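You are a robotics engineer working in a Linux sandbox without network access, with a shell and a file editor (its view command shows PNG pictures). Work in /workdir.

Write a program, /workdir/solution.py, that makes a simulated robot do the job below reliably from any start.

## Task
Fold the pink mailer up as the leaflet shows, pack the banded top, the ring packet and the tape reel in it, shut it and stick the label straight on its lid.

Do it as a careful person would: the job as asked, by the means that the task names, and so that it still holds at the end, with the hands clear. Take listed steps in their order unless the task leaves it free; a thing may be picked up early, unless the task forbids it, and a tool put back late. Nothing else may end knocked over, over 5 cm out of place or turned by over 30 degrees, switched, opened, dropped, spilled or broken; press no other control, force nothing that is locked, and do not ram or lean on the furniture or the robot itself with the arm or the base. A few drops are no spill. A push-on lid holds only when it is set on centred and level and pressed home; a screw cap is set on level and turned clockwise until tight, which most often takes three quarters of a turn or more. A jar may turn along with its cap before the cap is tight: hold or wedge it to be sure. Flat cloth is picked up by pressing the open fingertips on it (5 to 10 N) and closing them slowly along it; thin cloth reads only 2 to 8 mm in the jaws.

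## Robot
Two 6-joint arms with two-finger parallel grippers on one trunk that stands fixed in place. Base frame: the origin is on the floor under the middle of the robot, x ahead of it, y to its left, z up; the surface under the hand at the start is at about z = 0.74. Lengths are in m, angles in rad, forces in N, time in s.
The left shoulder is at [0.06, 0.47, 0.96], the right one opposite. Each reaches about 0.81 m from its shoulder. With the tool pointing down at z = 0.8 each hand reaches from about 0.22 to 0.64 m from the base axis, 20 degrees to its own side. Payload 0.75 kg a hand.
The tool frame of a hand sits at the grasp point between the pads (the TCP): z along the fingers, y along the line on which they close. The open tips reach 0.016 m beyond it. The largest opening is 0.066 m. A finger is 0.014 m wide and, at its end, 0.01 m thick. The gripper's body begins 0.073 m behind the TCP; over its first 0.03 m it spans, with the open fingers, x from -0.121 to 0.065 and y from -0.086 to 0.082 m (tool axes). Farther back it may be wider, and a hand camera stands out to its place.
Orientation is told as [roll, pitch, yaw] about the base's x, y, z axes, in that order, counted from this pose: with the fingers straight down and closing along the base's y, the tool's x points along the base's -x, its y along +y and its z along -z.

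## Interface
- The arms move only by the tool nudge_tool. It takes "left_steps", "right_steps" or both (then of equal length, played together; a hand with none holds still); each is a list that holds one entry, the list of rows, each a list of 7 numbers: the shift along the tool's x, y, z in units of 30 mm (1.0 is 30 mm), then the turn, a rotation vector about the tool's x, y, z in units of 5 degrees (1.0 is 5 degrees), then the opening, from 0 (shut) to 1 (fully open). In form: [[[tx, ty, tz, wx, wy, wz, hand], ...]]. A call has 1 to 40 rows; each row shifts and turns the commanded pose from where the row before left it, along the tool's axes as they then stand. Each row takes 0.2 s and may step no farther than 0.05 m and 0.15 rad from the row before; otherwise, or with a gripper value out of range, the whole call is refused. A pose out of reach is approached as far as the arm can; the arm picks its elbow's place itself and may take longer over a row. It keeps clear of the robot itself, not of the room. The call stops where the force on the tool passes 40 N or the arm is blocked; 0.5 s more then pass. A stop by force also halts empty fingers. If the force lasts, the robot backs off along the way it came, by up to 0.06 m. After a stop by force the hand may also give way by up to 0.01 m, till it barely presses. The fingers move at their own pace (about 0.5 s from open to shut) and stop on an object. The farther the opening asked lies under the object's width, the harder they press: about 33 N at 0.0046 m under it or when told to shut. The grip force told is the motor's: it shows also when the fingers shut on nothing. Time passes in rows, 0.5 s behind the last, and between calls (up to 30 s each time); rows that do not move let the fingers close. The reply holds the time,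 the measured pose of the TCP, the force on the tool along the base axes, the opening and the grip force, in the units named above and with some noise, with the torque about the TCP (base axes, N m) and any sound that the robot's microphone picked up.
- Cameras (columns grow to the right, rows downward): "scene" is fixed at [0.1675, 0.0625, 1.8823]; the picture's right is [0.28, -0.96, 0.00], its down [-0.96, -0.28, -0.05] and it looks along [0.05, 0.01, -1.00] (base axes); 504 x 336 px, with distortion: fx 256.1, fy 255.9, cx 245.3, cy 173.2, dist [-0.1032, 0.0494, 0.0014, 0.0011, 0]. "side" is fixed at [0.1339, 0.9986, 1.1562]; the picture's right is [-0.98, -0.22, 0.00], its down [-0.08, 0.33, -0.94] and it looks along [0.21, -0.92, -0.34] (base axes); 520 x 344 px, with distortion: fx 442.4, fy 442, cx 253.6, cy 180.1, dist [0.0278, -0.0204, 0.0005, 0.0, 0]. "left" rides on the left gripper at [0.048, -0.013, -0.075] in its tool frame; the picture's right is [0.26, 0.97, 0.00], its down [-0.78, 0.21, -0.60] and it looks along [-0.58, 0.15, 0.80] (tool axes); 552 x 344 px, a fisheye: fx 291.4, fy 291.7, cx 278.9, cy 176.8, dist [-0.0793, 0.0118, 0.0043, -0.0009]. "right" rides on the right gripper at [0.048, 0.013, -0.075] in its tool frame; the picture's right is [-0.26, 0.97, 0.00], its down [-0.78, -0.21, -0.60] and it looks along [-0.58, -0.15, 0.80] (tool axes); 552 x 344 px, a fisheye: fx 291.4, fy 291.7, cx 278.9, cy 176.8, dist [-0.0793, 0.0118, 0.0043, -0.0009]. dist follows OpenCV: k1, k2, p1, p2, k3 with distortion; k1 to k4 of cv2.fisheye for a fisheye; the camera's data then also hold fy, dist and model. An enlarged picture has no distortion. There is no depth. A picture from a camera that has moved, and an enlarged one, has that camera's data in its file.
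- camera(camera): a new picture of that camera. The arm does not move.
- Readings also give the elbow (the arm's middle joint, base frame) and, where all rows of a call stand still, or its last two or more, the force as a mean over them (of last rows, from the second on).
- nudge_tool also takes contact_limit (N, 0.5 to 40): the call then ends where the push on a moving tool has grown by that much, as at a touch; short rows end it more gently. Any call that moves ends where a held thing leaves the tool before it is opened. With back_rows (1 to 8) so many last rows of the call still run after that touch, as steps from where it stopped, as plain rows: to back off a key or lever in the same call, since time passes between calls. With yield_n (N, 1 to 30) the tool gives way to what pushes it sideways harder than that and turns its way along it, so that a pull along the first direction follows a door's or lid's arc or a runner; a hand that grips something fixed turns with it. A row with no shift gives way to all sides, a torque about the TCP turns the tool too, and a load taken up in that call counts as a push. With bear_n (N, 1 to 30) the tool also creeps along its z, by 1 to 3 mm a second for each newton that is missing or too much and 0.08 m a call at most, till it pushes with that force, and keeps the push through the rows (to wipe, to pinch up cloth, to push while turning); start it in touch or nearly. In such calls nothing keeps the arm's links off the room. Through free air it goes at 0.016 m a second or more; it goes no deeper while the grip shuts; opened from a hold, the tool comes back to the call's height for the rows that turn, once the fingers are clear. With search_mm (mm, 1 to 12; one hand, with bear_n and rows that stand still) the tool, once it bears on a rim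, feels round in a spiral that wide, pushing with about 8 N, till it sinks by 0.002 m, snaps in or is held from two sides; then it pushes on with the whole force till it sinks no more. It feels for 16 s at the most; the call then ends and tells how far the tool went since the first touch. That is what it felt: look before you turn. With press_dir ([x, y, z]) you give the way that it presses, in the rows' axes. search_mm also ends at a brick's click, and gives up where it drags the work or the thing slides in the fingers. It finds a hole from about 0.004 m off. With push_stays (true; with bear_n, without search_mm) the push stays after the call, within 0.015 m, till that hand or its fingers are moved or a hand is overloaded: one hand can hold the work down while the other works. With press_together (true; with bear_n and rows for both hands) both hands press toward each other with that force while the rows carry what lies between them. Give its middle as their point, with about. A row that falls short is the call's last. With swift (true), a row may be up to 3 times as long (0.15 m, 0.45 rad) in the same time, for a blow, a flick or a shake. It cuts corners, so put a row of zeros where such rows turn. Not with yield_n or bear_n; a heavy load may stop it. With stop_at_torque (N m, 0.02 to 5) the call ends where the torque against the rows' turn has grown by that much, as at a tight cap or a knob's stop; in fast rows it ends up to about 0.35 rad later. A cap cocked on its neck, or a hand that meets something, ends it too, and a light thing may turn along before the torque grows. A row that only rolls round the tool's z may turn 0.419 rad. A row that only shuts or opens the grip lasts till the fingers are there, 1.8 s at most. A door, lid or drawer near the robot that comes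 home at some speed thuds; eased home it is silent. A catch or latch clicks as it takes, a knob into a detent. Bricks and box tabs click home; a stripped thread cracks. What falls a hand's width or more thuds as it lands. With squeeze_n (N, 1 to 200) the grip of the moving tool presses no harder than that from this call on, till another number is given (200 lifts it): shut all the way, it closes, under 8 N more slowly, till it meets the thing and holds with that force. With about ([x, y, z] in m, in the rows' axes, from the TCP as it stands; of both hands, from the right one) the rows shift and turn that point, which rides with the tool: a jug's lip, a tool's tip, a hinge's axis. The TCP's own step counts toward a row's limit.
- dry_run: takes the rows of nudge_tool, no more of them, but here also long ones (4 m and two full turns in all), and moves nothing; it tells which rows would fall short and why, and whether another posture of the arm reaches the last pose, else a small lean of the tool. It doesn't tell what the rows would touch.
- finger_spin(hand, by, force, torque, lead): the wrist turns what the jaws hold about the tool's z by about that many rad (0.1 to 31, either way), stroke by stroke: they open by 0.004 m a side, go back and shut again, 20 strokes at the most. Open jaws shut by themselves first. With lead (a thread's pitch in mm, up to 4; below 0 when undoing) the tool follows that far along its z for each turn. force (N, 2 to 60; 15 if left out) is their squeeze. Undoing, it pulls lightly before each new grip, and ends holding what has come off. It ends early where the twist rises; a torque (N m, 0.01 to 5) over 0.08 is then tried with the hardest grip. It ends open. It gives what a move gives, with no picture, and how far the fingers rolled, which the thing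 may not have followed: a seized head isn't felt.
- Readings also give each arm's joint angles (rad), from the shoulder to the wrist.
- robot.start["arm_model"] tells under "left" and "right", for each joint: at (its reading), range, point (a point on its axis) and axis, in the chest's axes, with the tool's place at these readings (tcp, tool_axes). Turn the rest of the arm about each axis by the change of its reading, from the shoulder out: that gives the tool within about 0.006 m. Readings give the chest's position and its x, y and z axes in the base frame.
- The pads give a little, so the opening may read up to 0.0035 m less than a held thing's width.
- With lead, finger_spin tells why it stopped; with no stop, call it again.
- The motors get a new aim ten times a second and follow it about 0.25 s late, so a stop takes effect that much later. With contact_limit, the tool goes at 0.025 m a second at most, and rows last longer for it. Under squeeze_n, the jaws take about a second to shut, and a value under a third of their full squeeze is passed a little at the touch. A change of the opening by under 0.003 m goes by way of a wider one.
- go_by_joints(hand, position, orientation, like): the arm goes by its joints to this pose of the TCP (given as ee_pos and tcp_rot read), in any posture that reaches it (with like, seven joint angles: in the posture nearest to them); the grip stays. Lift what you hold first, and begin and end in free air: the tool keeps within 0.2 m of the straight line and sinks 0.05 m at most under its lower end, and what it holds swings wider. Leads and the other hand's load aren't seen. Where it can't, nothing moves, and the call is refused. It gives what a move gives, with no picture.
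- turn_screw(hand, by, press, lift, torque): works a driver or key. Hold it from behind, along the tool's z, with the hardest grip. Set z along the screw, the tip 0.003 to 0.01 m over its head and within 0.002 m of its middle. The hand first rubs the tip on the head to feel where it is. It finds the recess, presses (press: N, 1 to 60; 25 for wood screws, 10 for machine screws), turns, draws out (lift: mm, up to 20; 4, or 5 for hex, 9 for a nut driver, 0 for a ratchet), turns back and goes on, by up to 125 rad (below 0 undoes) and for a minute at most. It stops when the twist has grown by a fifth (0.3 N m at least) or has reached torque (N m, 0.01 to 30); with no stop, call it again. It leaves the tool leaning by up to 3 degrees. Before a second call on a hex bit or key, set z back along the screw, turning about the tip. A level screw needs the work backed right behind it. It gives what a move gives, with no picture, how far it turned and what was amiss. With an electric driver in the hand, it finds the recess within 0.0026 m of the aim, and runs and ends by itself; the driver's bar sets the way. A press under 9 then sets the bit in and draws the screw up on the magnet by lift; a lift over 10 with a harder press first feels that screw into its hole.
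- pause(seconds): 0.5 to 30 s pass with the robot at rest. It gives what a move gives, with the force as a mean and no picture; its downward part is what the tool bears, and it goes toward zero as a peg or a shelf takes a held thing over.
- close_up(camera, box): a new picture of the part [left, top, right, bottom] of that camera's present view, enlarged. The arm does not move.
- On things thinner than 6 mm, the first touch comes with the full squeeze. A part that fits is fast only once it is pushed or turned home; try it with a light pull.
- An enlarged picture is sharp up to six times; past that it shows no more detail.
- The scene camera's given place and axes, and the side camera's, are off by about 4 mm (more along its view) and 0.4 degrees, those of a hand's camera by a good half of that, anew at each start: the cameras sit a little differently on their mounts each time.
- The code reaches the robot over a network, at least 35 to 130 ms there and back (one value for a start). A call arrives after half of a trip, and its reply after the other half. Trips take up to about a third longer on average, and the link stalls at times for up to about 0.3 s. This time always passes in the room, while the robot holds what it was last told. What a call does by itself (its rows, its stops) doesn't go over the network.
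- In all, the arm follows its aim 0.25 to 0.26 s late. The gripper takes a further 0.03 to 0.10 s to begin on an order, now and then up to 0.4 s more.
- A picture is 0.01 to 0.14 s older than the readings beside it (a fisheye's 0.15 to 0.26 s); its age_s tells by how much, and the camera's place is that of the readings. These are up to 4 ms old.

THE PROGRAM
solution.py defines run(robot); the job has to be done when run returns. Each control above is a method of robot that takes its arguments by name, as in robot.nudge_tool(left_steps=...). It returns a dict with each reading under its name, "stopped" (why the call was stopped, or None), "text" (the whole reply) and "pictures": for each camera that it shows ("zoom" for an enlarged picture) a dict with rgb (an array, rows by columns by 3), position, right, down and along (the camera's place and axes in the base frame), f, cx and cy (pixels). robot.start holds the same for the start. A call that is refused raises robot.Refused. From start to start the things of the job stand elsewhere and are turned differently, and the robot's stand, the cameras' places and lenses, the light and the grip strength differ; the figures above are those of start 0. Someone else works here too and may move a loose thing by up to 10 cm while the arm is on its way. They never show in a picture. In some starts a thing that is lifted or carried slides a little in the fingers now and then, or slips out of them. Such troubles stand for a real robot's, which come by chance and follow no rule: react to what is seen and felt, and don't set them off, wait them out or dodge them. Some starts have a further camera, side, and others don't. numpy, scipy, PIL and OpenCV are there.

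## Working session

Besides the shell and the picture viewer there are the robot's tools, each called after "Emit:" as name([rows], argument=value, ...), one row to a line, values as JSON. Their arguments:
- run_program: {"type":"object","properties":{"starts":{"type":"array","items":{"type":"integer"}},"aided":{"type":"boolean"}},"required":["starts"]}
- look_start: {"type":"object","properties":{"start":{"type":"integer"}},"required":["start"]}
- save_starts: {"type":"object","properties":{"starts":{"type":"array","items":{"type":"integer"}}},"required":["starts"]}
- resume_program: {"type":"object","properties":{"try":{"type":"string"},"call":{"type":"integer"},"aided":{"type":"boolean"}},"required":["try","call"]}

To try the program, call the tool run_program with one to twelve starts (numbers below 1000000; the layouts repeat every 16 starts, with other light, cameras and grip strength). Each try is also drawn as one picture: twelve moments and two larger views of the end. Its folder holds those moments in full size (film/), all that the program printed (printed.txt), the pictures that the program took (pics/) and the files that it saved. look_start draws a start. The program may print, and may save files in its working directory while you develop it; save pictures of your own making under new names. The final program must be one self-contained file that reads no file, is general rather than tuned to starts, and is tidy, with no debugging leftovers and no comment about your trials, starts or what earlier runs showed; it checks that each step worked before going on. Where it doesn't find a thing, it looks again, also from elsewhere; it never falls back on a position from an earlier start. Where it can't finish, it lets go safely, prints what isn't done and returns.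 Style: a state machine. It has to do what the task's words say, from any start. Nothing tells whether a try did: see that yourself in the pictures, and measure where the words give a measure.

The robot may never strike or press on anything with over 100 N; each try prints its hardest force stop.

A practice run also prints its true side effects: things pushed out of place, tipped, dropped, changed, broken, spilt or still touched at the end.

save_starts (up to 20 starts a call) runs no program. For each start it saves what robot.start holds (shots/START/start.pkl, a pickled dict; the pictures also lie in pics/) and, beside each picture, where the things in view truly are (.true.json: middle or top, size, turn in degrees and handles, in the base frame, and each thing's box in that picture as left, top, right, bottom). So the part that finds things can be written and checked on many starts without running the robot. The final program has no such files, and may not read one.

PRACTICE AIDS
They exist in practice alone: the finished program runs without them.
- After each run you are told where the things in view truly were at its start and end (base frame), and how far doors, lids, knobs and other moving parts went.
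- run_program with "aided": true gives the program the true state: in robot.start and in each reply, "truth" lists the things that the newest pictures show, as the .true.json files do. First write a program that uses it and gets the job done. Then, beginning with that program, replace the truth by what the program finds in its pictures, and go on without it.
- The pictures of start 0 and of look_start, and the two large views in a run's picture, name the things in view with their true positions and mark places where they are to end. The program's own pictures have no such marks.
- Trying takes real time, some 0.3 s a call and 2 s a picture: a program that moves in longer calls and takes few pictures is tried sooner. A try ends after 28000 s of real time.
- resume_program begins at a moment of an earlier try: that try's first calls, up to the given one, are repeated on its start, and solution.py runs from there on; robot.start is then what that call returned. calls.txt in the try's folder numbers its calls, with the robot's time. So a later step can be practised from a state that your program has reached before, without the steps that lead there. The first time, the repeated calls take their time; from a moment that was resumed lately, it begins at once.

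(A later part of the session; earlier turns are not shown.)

View /workdir/v/a.png

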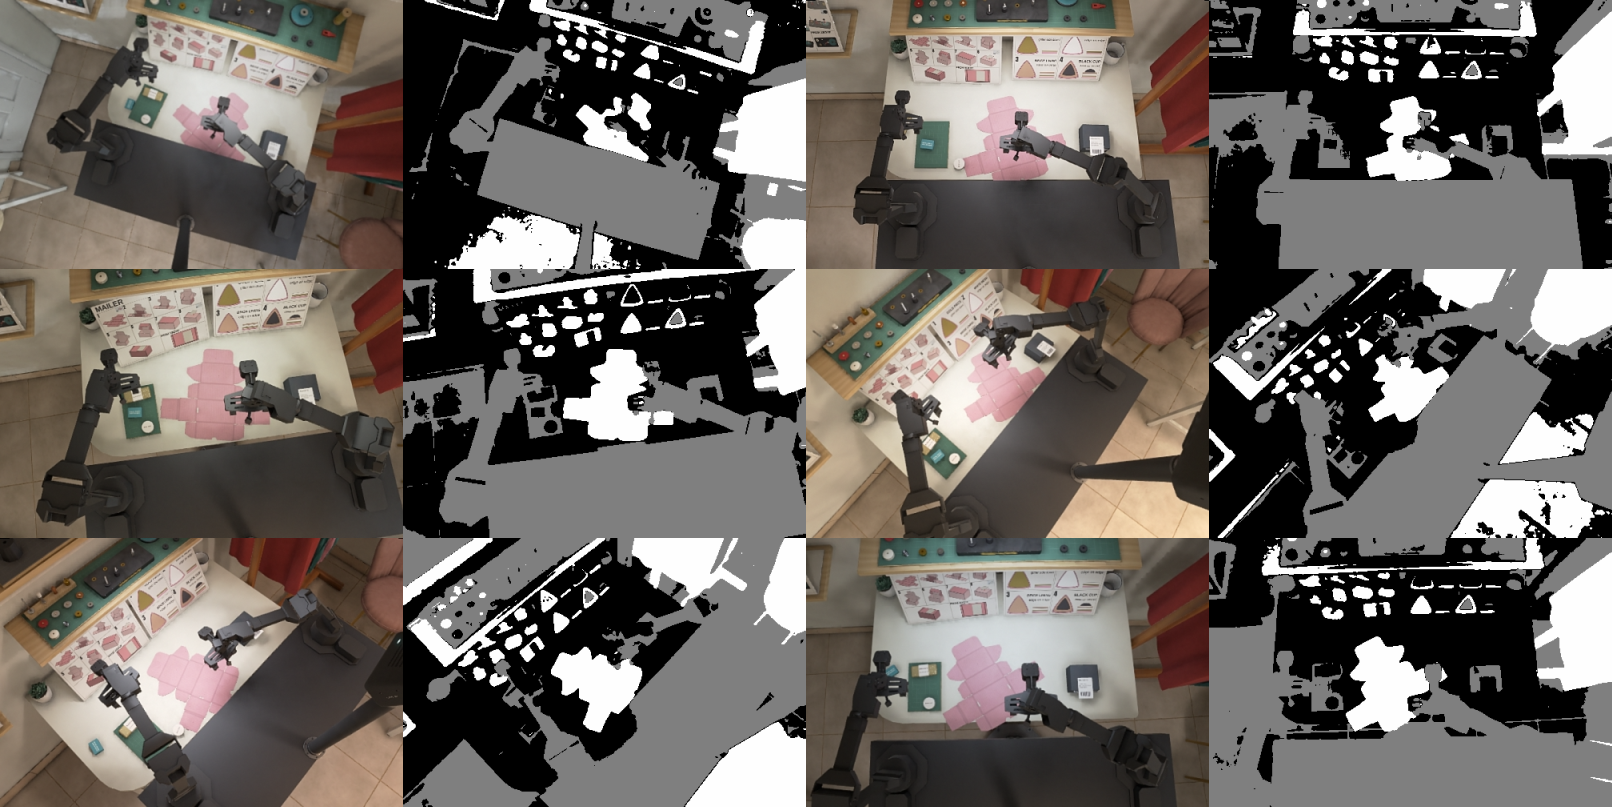

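```bash
cd /workdir; ls; wc -l src/*.py stages.py dev.py solution.py; cat solution.py; cat stages.py
```

```text
__pycache__
an1.py
an2.py
an3.py
an4.py
an5.py
an6.py
an7.py
an8.py
an9.py
cal.pkl
clear.py
dev.py
kin.py
kq.py
lab0.py
lay.py
mont.py
opt.py
pics
pr.sh
r.py
rect0.py
runs
s_ears.py
sh.py
shots
solution.py
src
stages.py
start0
t1.py
t10.py
t11.py
t12.py
t2.py
t3.py
t4.py
t5.py
t6.py
t7.py
t8.py
t9.py
v
vis.py
  431 src/a_base.py
  161 src/a_goods.py
  284 src/b_move.py
  754 src/c_job.py
   84 stages.py
  139 dev.py
    3 solution.py
 1856 total
import sys; sys.path.insert(0,'/workdir')
from stages import *
def run(robot): whole(robot)
from dev import *
def lifted(job):
    job.lift_walls()
def back(job):
    job.pin_flap(); job.look(back=(0,55))
    job.crease_back(150)
    job.unpin(); job.park('left'); job.park('right')
    job.look(back=(0,100),front=(0,45))
def walls(job):
    job.push_back(0.415); job.look()
    job.pin_flap(); job.look(front=(0,45))
    job.crease_front(150); job.park('right')
    job.look(back=(60,100),front=(0,100))
def ears(job):
    for wall in ('back','front'): job.fold_ear('right',wall)
    job.spread_ears('right')
    job.park('right'); job.unpin(); job.park('left')
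    job.fold_ears('left'); job.park('left')
    job.look(back=(50,95),front=(50,95))
    job.erect('left','back'); job.erect('left','front'); job.park('left')
    job.look(back=(50,95),front=(50,95))
def raised(job):
    job.raise_side('left'); job.park('left')
    job.look(back=(50,95),front=(50,95))
def left(job):
    print('  click',job.roll_side('left'))
    job.unpin(); job.park('right')
    job.look(back=(50,95),front=(50,95))
    job.carry('left',Place(0.355,max(0,job.feeder+0.315),0))
    job.hold_side('left')
    job.look(back=(50,95),front=(50,95))
def raised2(job):
    job.raise_side('right')
def right(job):
    print('  click',job.roll_side('right'))
    job.unpin(); job.park('left'); job.park('right')
    job.look(back=(50,95),front=(50,95))
def play(robot,first,*names,quiet=0):
    job=watch(find_ckpt(robot,first) if isinstance(first,str) else first)
    if first in ('back','walls','ears'):
        keep=dict(job.folds); job.look(back=(0,100)); assert job.folds['back']>60,'replay diverged'
    for i,n in enumerate(names):
        J.snap=snap if i>=quiet else (lambda *a,**k:None)
        job.nocheck=i<quiet
        globals()[n](job); ckpt(job,n)
    return job
def packed(job):
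    for n in GOODS:
        print(n,job.pack(n))
    job.park('left'); job.look(back=(50,95),front=(50,95))
def wings(job):
    job.hold_side('left'); job.look(back=(70,92))
    job.crease_tuck('right'); job.look(back=(70,92),lid=(-5,30),tuck=(30,80))
    job.crease_wing('right'); job.unpin(); job.park('left')
    job.hold_side('right'); job.look(back=(70,92),lid=(-5,30),tuck=(30,80))
    job.crease_wing('left'); job.unpin(); job.park('left'); job.park('right')
    job.look(back=(70,92),lid=(-5,30),tuck=(30,80),front=(70,92))
def shut(job):
    job.tuck_in('left'); job.park('left'); job.park('right')
    job.look(); print(job.press_lid('left')); job.park('left'); job.look(back=(78,92))
def label(job):
    job.look(back=(78,92))
    L=job.search_label(); assert job.peel(L); assert job.lay_label()
    job.park('left'); job.park('right'); job.look(back=(78,92))
    m=job.lid_middle()+[20,0,0]; v=job.body.from_above(job.place.at(m+corners((-60,-60),(60,60),0)))
    x=fit_label(v,job.place,m,vec(0,0)); print('  label',x)
    job.smooth_label(m+[x[0],x[1],0]); job.park('left'); job.look(back=(78,92)); lab(job,'end')
def start(job):
    job.survey(); job.make_room(); job.park('left'); job.look()
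    job.square_up(Place(0.30,job.line,0))
ORDER='start lifted back walls ears raised left raised2 right packed wings shut label'.split()
def whole(robot,first=None,loud=(),last='label'):
    out=sys.stdout; sys.stdout=open('notes.txt','w',buffering=1)
    if first: job=find_ckpt(robot,first)
    else: job=Job(Counted(robot)); job.has_side='side' in robot.start['pictures']
    watch(job); look=Job.look
    def told(self,**k): r=look(self,**k); state(self,'  ',1); return r
    Job.look=told
    for n in ORDER[ORDER.index(first)+1 if first else 0:ORDER.index(last)+1]:
        J.snap=snap if n in loud else (lambda *a,**k:None); job.nocheck=n not in loud
        try: globals()[n](job)
        except Exception as e:
            import traceback; print('FAILED in',n,repr(e),[l.strip()[-60:] for l in traceback.format_exc().split('\n') if 'File' in l][-4:]); snap(job,'failed',('scene','side'),half=250); return
        ckpt(job,n)
```

```bash
cd /workdir; cat src/a_base.py
```

```text
import re

import cv2
import numpy as np
from scipy.ndimage import map_coordinates
from scipy.optimize import least_squares
from scipy.spatial.transform import Rotation

MM = 0.001
TABLE = 0.74
HANDS = ("left", "right")
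SIGN = {"left": -1, "right": 1}
EX, EY, EZ = np.eye(3)
DOWN = np.diag([-1.0, 1.0, -1.0])


class Trouble(Exception):
    """A step that could not be done."""


class Stopped(Trouble):
    """A move that the robot ended early."""


def vec(*x):
    return np.array(x, float)


def unit(v):
    v = np.asarray(v, float)
    return v / (np.linalg.norm(v, axis=-1, keepdims=True) + 1e-12)


def turn(v):
    return Rotation.from_rotvec(v).as_matrix()


def turn_of(R):
    return Rotation.from_matrix(R).as_rotvec()


def rot_y(a):
    c, s = np.cos(a), np.sin(a)
    return np.array([[c, 0, s], [0, 1, 0], [-s, 0, c]])


def rot_z(a):
    c, s = np.cos(a), np.sin(a)
    return np.array([[c, -s, 0], [s, c, 0], [0, 0, 1]])


def wrap(a, period=2 * np.pi):
    return (a + period / 2) % period - period / 2


def sind(a):
    return np.sin(np.radians(a))


def cosd(a):
    return np.cos(np.radians(a))


# ---------------------------------------------------------------- arms

class Arm:
    """Kinematics of one arm, with its joints' offsets, sag and friction. Poses are those of the fingertips."""

    UPPER = vec(0.05955, 0, 0.3)
    FOREARM, TO_TCP, TO_TIP = 0.3, 0.1997, 0.2157
    LOW = vec(-3.05, -1.81, 0.04, -3.05, -1.83, -3.05)
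    HIGH = vec(3.05, 1.22, 3.10, 3.05, 2.19, 3.05)
    STIFFNESS = vec(80, 265, 340, 30, 90, 30)
    PLAY = vec(2.5, 0, 0, 3, 3.5, 3.3) * 1e-3

    def __init__(self, hand, start):
        self.hand, self.side = hand, SIGN[hand]
        self.shoulder = np.array(start["chest position"]) + vec(0.06, -0.47 * self.side, 0)
        self.mirror = vec(self.side, 1, 1, self.side, 1, self.side)
        self.offset = np.zeros(6)
        self.mount = np.zeros(6)
        self.lag = np.array([[0, 3.7, 3.3, 12, 7, 0], [0, 0.7, -0.2, 12, 7, 0]]) * 1e-3
        self.lag_samples = np.ones((2, 6))
        self.bias = np.zeros(6)
        self.lean = np.zeros(6)
        self.travel = np.zeros(6)
        self.force = np.zeros(3)
        self.grip = 1.0
        self.read(start)
        self.aim = self.q.copy()
        self.command = self.q.copy()

    def read(self, reply):
        self.reading = np.delete(reply[self.hand + "_joint angles"], 2)
        self.width = reply[self.hand + "_width"]
        self.load = np.array(reply[self.hand + "_force"])

    @property
    def q(self):
        return self.reading + self.offset

    def chain(self, q, length=TO_TIP):
        q = q * self.mirror
        R0 = rot_z(q[0])
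        R1 = R0 @ rot_y(q[1])
        elbow = self.shoulder + R1 @ self.UPPER
        R2 = R1 @ rot_y(q[2])
        wrist = elbow + R2[:, 2] * self.FOREARM
        R3 = R2 @ rot_z(q[3])
        R = R3 @ rot_y(q[4]) @ rot_z(q[5])
        points = np.array([self.shoulder, self.shoulder, elbow, wrist, wrist, wrist])
        axes = np.array([EZ, R0[:, 1], R0[:, 1], R2[:, 2], R3[:, 1], R[:, 2]]) * self.mirror[:, None]
        return wrist + R[:, 2] * length, R, points, axes

    def pose(self, q=None):
        return self.chain(self.q if q is None else q)[:2]

    def solve(self, p, R, near):
        """Joint angles for a pose, in the posture nearest to `near`; None if there are none."""
        w = p - R[:, 2] * self.TO_TIP - self.shoulder
        upper, d = np.linalg.norm(self.UPPER), np.linalg.norm(w)
        if not 0.1 < d < upper + self.FOREARM - 1e-4:
            return None
        crook = np.arctan2(self.UPPER[0], self.UPPER[2])
        bend = np.arccos((d * d - upper ** 2 - self.FOREARM ** 2) / (2 * upper * self.FOREARM))
        lift = np.arctan2(self.FOREARM * np.sin(bend), upper + self.FOREARM * np.cos(bend))
        q0, q1, q2 = np.arctan2(w[1], w[0]), np.arctan2(np.hypot(w[0], w[1]), w[2]) - lift - crook, bend + crook
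        W = (rot_z(q0) @ rot_y(q1 + q2)).T @ R
        q3, q4, q5 = np.arctan2(W[1, 2], W[0, 2]), np.arccos(np.clip(W[2, 2], -1, 1)), np.arctan2(W[2, 1], -W[2, 0])
        both = [vec(q0, q1, q2, q3, q4, q5) * self.mirror,
                vec(q0, q1, q2, wrap(q3 + np.pi), -q4, wrap(q5 + np.pi)) * self.mirror]
        q = min(both, key=lambda x: np.abs(x - near).sum())
        return q if (q > self.LOW).all() and (q < self.HIGH).all() else None

    def weight(self, q):
        """The torques that gravity puts on the joints."""
        p, R, points, axes = self.chain(q)
        masses = ((0.8, (points[1] + points[2]) / 2, 1), (0.7, (points[2] + 2 * points[3]) / 3, 2),
                  (0.3, points[3], 3), (0.9, p - 0.126 * R[:, 2] - 0.01 * R[:, 0], 5))
        torque = np.zeros(6)
        for mass, centre, last in masses:
            torque[:last + 1] += (np.cross(centre - points, -9.81 * mass * EZ) * axes).sum(1)[:last + 1]
        return torque

    def trail(self, q, lean):
        """How far the joints rest from their command, having last moved in the directions `lean`."""
        return self.weight(q) * (self.lag[0] * (1 - lean) + self.lag[1] * (1 + lean)) / 2 - self.PLAY * lean

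    def learn(self):
        """Refine the shoulder's and the elbow's friction from a move that has just ended in free air."""
        for j in (1, 2):
            if abs(self.travel[j]) > 0.015:
                k = int(self.travel[j] > 0)
                self.lag_samples[k, j] += 1
                seen = (self.reading[j] - self.command[j]) / self.weight(self.q)[j]
                self.lag[k, j] += (seen - self.lag[k, j]) / min(self.lag_samples[k, j], 8)

    def halted(self):
        """After a stop the arm is left where it stands, pushing on nothing."""
        self.command, self.aim = self.reading - self.trail(self.q, 0), self.q
        self.force, self.lean, self.bias = np.zeros(3), np.zeros(6), np.zeros(6)

    def row_to(self, q, grip, force):
        """The row that brings the joints to q and pushes with `force`, with sag and friction allowed for."""
        step = q - self.aim
        self.lean = np.clip(self.lean + step / 0.002, -1, 1)
        self.travel = np.where(self.travel * step < 0, 0, self.travel) + step
        p, _, points, axes = self.chain(q)
        push = (np.cross(p - points, force) * axes).sum(1) / self.STIFFNESS
        command = q - self.offset - self.trail(q, self.lean) - self.bias + push
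        p0, R0 = self.chain(self.command, self.TO_TCP)[:2]
        p1, R1 = self.chain(command, self.TO_TCP)[:2]
        self.aim, self.command, self.grip, self.force = q, command, grip, force
        return [*(R0.T @ (p1 - p0) / 0.03), *(np.degrees(turn_of(R0.T @ R1)) / 5), float(grip)]


# ---------------------------------------------------------------- pictures

class View:
    """A picture with the place of its camera."""

    def __init__(self, picture):
        self.data = {k: v for k, v in picture.items() if k != "rgb"}
        self.rgb = picture["rgb"]
        u, _, vt = np.linalg.svd(np.array([picture["right"], picture["down"], picture["along"]]).T)
        self.R, self.t = u @ vt, np.array(picture["position"])
        self.told = self.R, self.t
        smooth = cv2.GaussianBlur(self.rgb.astype(np.float32), (0, 0), 0.7)
        self.light = smooth.mean(2)
        self.pink = (smooth[..., 0] - smooth[..., 1]) / (self.light + 20)
        self.dark = 0.47 * np.percentile(self.light, 88)
        bright = self.light > self.dark
        excess = self.pink - np.percentile(self.pink[self.light > 1.6 * self.dark], 20)
        pink = excess > np.interp(self.light / self.dark, [0.9, 1.2, 1.7], [0.25, 0.16, 0.085])
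        self.evidence = np.where(pink, 1.0, -1.0 * bright).astype(np.float32)

    def project(self, P, R=None, t=None):
        X = (np.asarray(P) - (self.t if t is None else t)) @ (self.R if R is None else R)
        d, k = self.data, self.data.get("dist")
        if d.get("model") == "fisheye":
            r = np.hypot(X[..., 0], X[..., 1]) + 1e-12
            a = np.minimum(np.arctan2(r, X[..., 2]), 1.4)
            s = a * (1 + k[0] * a ** 2 + k[1] * a ** 4 + k[2] * a ** 6 + k[3] * a ** 8) / r
            x, y = X[..., 0] * s, X[..., 1] * s
        else:
            z = np.maximum(X[..., 2], 1e-3)
            x, y = X[..., 0] / z, X[..., 1] / z
            if d.get("model") == "radial":
                r2 = x * x + y * y
                s = 1 + k[0] * r2 + k[1] * r2 ** 2 + k[4] * r2 ** 3
                x, y = (x * s + 2 * k[2] * x * y + k[3] * (r2 + 2 * x * x),
                        y * s + k[2] * (r2 + 2 * y * y) + 2 * k[3] * x * y)
        return np.stack([d["f"] * x + d["cx"], d.get("fy", d["f"]) * y + d["cy"]], -1)

    def inside(self, q, margin=2):
        h, w = self.light.shape
        return (q[..., 0] > margin) & (q[..., 0] < w - 1 - margin) & (q[..., 1] > margin) & (q[..., 1] < h - 1 - margin)

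    @staticmethod
    def sample(image, q):
        return map_coordinates(image, [q[..., 1], q[..., 0]], order=1, mode="nearest")

    def pink_edges(self, q, normal, reach):
        """For each pixel q: how far along its normal the pink ends, and whether it does."""
        s, k = np.arange(-reach - 2.5, reach + 2.51, 0.5), 5
        xy = q[:, None] + normal[:, None] * s[None, :, None]
        pink, light = self.sample(self.pink, xy), self.sample(self.light, xy)
        drop = (pink[:, :-2 * k] - pink[:, 2 * k:]) * (light[:, 2 * k:] > 0.9 * self.dark) * (light[:, :-2 * k] > 0.75 * self.dark)
        first, rows = np.argmax(drop - 0.0005 * np.abs(s[k:-k]), 1), np.arange(len(q))
        step = (pink * (light + 20))[rows[:, None], first[:, None] + np.arange(2 * k + 1)]
        share = np.clip((step - step[:, -1:]) / (step[:, :1] - step[:, -1:] + 1e-6), 0, 1).sum(1)
        return s[first] + 0.5 * (share - 0.5), self.inside(xy).all(1) & (drop[rows, first] > 0.075)

    def match_outline(self, P, N, reach):
        """Which points P of a flat outline with normals N show as an edge, with the edge's pixels and normals."""
        q = self.project(P)
        along = self.project(P + np.cross(N, EZ) * MM) - q
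        normal = unit(np.stack([along[:, 1], -along[:, 0]], 1))
        normal *= np.sign((normal * (self.project(P + N * MM) - q)).sum(1))[:, None]
        shift, seen = self.pink_edges(q, normal, reach)
        seen &= (P - self.t) @ self.R[:, 2] > 0.03
        return seen, (q + normal * shift[:, None])[seen], normal[seen]


# ---------------------------------------------------------------- the flat blank
# The mailer's frame: u to its right, v to its back, w up, in mm from the middle of the floor's underside.

CARD = 2.7
BLANK_HALF = [
    [(0, -110.6), (5.6, -112.2), (9.5, -115.8), (11, -121.3), (80, -121.3)],
    [(81, -119.4), (99.2, -118.1), (124, -103.8), (124, -55.8), (120, -51.5)],
    [(125, -50.4), (156.3, -50.4)], [(157, -46.3), (232.8, -43), (232.8, -11)],
    [(232.8, 11), (232.8, 43), (157, 46.3)], [(156.3, 50.4), (125, 50.4)],
    [(120, 52), (124, 56.5), (124, 104), (99.4, 118.5), (82, 119.6)],
    [(76, 125), (82, 125.7), (93, 129.3), (103.4, 134.7), (113.8, 142), (125, 152.4), (135.2, 164.2), (135.2, 187),
     (73, 210)],
    [(67, 219), (67, 262), (65.3, 269.8), (60.5, 277), (53.5, 281.6), (45.5, 283.3), (0, 283.3)]]


def blank_outline(step=4):
    P, N = [], []
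    for line in BLANK_HALF:
        for a, b in zip(np.array(line), np.array(line[1:])):
            n, d = max(1, int(np.linalg.norm(b - a) / step)), unit(b - a)
            for t in (np.arange(n) + 0.5) / n:
                u, v = a + (b - a) * t
                P += [(u, v, CARD), (-u, v, CARD)]
                N += [(d[1], -d[0], 0), (-d[1], -d[0], 0)]
    return np.array(P), np.array(N)


class Place:
    """Where the mailer stands: the middle of its floor, and its turn from square to the robot."""

    def __init__(self, x, y, yaw):
        self.x = vec(x, y, yaw)
        self.origin, self.R = vec(x, y, TABLE), rot_z(yaw - np.pi / 2)

    def at(self, P):
        return np.asarray(P, float) * MM @ self.R.T + self.origin

    def local(self, P):
        return (np.asarray(P) - self.origin) @ self.R / MM


# ---------------------------------------------------------------- the mailer as hinged panels

def panel_table():
    """name: (parent, a point of the crease, the way out from it, outline), all as they lie in the flat blank."""
    def both(half):
        return half + [(-u, v) for u, v in half[::-1] if u]

    ear = [(80, 51.7), (120, 51.7), (124, 56), (124, 104), (99.3, 118.3), (80, 119.6)]
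    table = {
        "floor": (None, None, None, both([(83.2, -49), (83.2, 49)])),
        "front": ("floor", (0, -49), (0, -1), both(BLANK_HALF[0] + [(80, -49)])),
        "back": ("floor", (0, 49), (0, 1), both([(80, 49), (80, 122.2)])),
        "lid": ("back", (0, 122.2), (0, 1), both([(72.5, 122.2), (72.5, 217.3)])),
        "tuck": ("lid", (0, 217.3), (0, 1), both([(67, 217.3)] + BLANK_HALF[-1][1:-1]))}
    for side, s in SIGN.items():
        for name, parent, u, outline in (
                ("front ear", "front", 80, [(u, -v) for u, v in ear[::-1]]),
                ("back ear", "back", 80, ear),
                ("wing", "lid", 72.5, [(72.5, 125)] + BLANK_HALF[-2][1:-1] + [(72.5, 210.2)]),
                ("outer", "floor", 83.2, [(83.2, -50.4), (156.2, -50.4), (156.2, 50.4), (83.2, 50.4)]),
                ("top", side + " outer", 156.2, [(156.2, -46.3), (163, -46.3), (163, 46.3), (156.2, 46.3)]),
                ("inner", side + " top", 163, [(163, -46.3), (232.8, -43), (232.8, 43), (163, 46.3)])):
            table[side + " " + name] = (parent, (s * u, 0), (s, 0), [(s * u, v) for u, v in outline[::s]])
    return table


PANELS = panel_table()


def panel_frames(folds):
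    """For each panel, the turn and shift that take it from the flat blank to where these folds (degrees) put it."""
    frames = {"floor": (np.eye(3), np.zeros(3))}
    for name, (parent, crease, out, _) in PANELS.items():
        if parent:
            R0, t0 = frames[parent]
            R, c = turn(vec(out[1], -out[0], 0) * np.radians(folds.get(name, 0))), vec(*crease, CARD / 2)
            frames[name] = R0 @ R, R0 @ (c - R @ c) + t0
    return frames


def panel_rims(step=5):
    """Points round each panel's outline, the directions along it, and the panels they belong to."""
    points, along, owner = [], [], []
    for i, (_, _, _, outline) in enumerate(PANELS.values()):
        corners = np.array(outline, float)
        for a, b in zip(corners, np.roll(corners, -1, 0)):
            n = int(np.ceil(np.linalg.norm(b - a) / step))
            points += [a + (b - a) * t for t in np.arange(n) / n]
            along += [(b - a) / n] * n
            owner += [i] * n
    return np.array(points), np.array(along), np.array(owner)


RIM, RIM_STEP, RIM_OWNER = panel_rims()


def rim_points(place, folds, eye, shift=0.0):
    """The rims of the faces that the mailer turns toward an eye, in the base frame."""
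    frames = panel_frames(folds)
    R, t = (np.array([frames[name][k] for name in PANELS]) for k in (0, 1))
    upper = ((place.local(eye) - t) * R[:, :, 2]).sum(1) > CARD / 2
    flat = np.c_[RIM + shift * RIM_STEP, CARD * upper[RIM_OWNER]]
    return place.at(np.einsum("nij,nj->ni", R[RIM_OWNER], flat) + t[RIM_OWNER])


def silhouette(view, place, folds):
    q = np.round(np.clip(view.project(rim_points(place, folds, view.t)), -2000, 2000) * 16).astype(np.int32)
    mask = np.zeros(view.light.shape, np.uint8)
    for i in range(len(PANELS)):
        cv2.fillPoly(mask, [q[RIM_OWNER == i]], 1, shift=4)
    return mask


def likeness(view, place, folds):
    """How much pink the mailer's silhouette covers, less the bright background that it covers."""
    return float(view.evidence[silhouette(view, place, folds) > 0].sum())


def boundary(view, place, folds):
    """The pixels of the rim points, their outward normals, and which of them lie on the silhouette's edge."""
    mask, P = silhouette(view, place, folds).astype(np.float32), rim_points(place, folds, view.t, 0.5)
    q = view.project(P)
    along = view.project(rim_points(place, folds, view.t, 0.7)) - q
    normal = unit(np.c_[along[:, 1], -along[:, 0]])
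    ahead, behind = (view.sample(mask, q + s * 3 * normal) for s in (1, -1))
    return q, normal * np.sign(behind - ahead)[:, None], (np.abs(behind - ahead) > 0.9) & view.inside(q)


def agreement(view, place, folds):
    """The share of the silhouette's edge, of what is not hidden, that has pink inside it and none outside."""
    q, normal, edge = boundary(view, place, folds)
    step = 5 * MM * view.data["f"] / np.linalg.norm(view.t - place.origin)
    inner, outer = (np.round(view.sample(view.evidence, q[edge] + s * step * normal[edge])) for s in (-1, 1))
    good, bad = (inner > 0) & (outer < 0), (inner < 0) | (outer > 0)
    return good.sum() / (good.sum() + bad.sum() + 5)


def find_mailer(view, place, folds):
    """The place, within 0.15 m and 45 degrees of a given one, where the mailer's silhouette covers the pink best."""
    evidence = cv2.resize(view.evidence, None, fx=0.5, fy=0.5, interpolation=cv2.INTER_AREA)
    middle = place.at((0, 0, 40))
    pixels = (view.project(middle + 0.01 * np.array([EX, EY])) - view.project(middle)) / 0.01 / 2
    reach = int(0.15 * np.linalg.norm(pixels[0]))
    evidence = cv2.copyMakeBorder(evidence, *[reach] * 4, cv2.BORDER_CONSTANT, value=0)
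    best = (-np.inf,)
    for yaw in place.x[2] + np.radians(np.arange(-45, 46, 3)):
        mask = silhouette(view, Place(*place.x[:2], yaw), folds).astype(np.float32)
        score = cv2.matchTemplate(evidence, cv2.resize(mask, None, fx=0.5, fy=0.5, interpolation=cv2.INTER_AREA), cv2.TM_CCORR)
        _, top, _, at = cv2.minMaxLoc(score)
        best = max(best, (top, *(place.x[:2] + np.linalg.solve(pixels.T, vec(*at) - reach)), yaw))
    return Place(*best[1:])


def fit_mailer(view, place, folds, loose, reaches):
    """Fit the place and the folds named in `loose`, each within its span, to the pink edges in a view.
    Gives both, and how uncertain each loose fold is."""
    def model(x):
        return Place(*x[:3]), {**folds, **dict(zip(loose, x[3:]))}

    x = guess = np.r_[place.x, [folds[name] for name in loose]]
    prior = np.r_[0.01, 0.01, 0.08, [20] * len(loose)]
    bounds = np.array([(-np.inf, np.inf)] * 3 + [(low - 1, high + 1) for low, high in loose.values()]).T
    for reach in reaches:
        q, normal, edge = boundary(view, *model(x))
        shift, seen = view.pink_edges(q, normal, reach)
        seen &= edge
        found, normal = (q + normal * shift[:, None])[seen], normal[seen]

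        def misfit(y):
            return np.r_[((view.project(rim_points(*model(y), view.t, 0.5)[seen]) - found) * normal).sum(1),
                         (y - guess) / prior * 0.5]

        fit = least_squares(misfit, x, bounds=bounds, loss="cauchy", f_scale=max(reach / 5, 0.7), x_scale=prior, max_nfev=12)
        x = fit.x
    doubt = np.sqrt(np.diag(np.linalg.inv(fit.jac.T @ fit.jac + np.diag(0.01 / prior ** 2))))
    return *model(x), dict(zip(loose, doubt[3:]))


def measure_mailer(view, place, folds, spans):
    """The mailer's place near a given one, its folds with those in `spans` measured where they show, and how well it fits."""
    fitted = dict(folds)
    for reaches in ((20, 10, 5), (6, 4, 3)):
        for name, (low, high) in spans.items():
            fitted[name] = max(np.arange(low, high + 1, 3), key=lambda a: likeness(view, place, {**fitted, name: a}))
        place, fitted, doubt = fit_mailer(view, place, fitted, spans, reaches)
    return place, {**folds, **{name: fitted[name] for name in spans if doubt[name] < 5}}, agreement(view, place, fitted)
```

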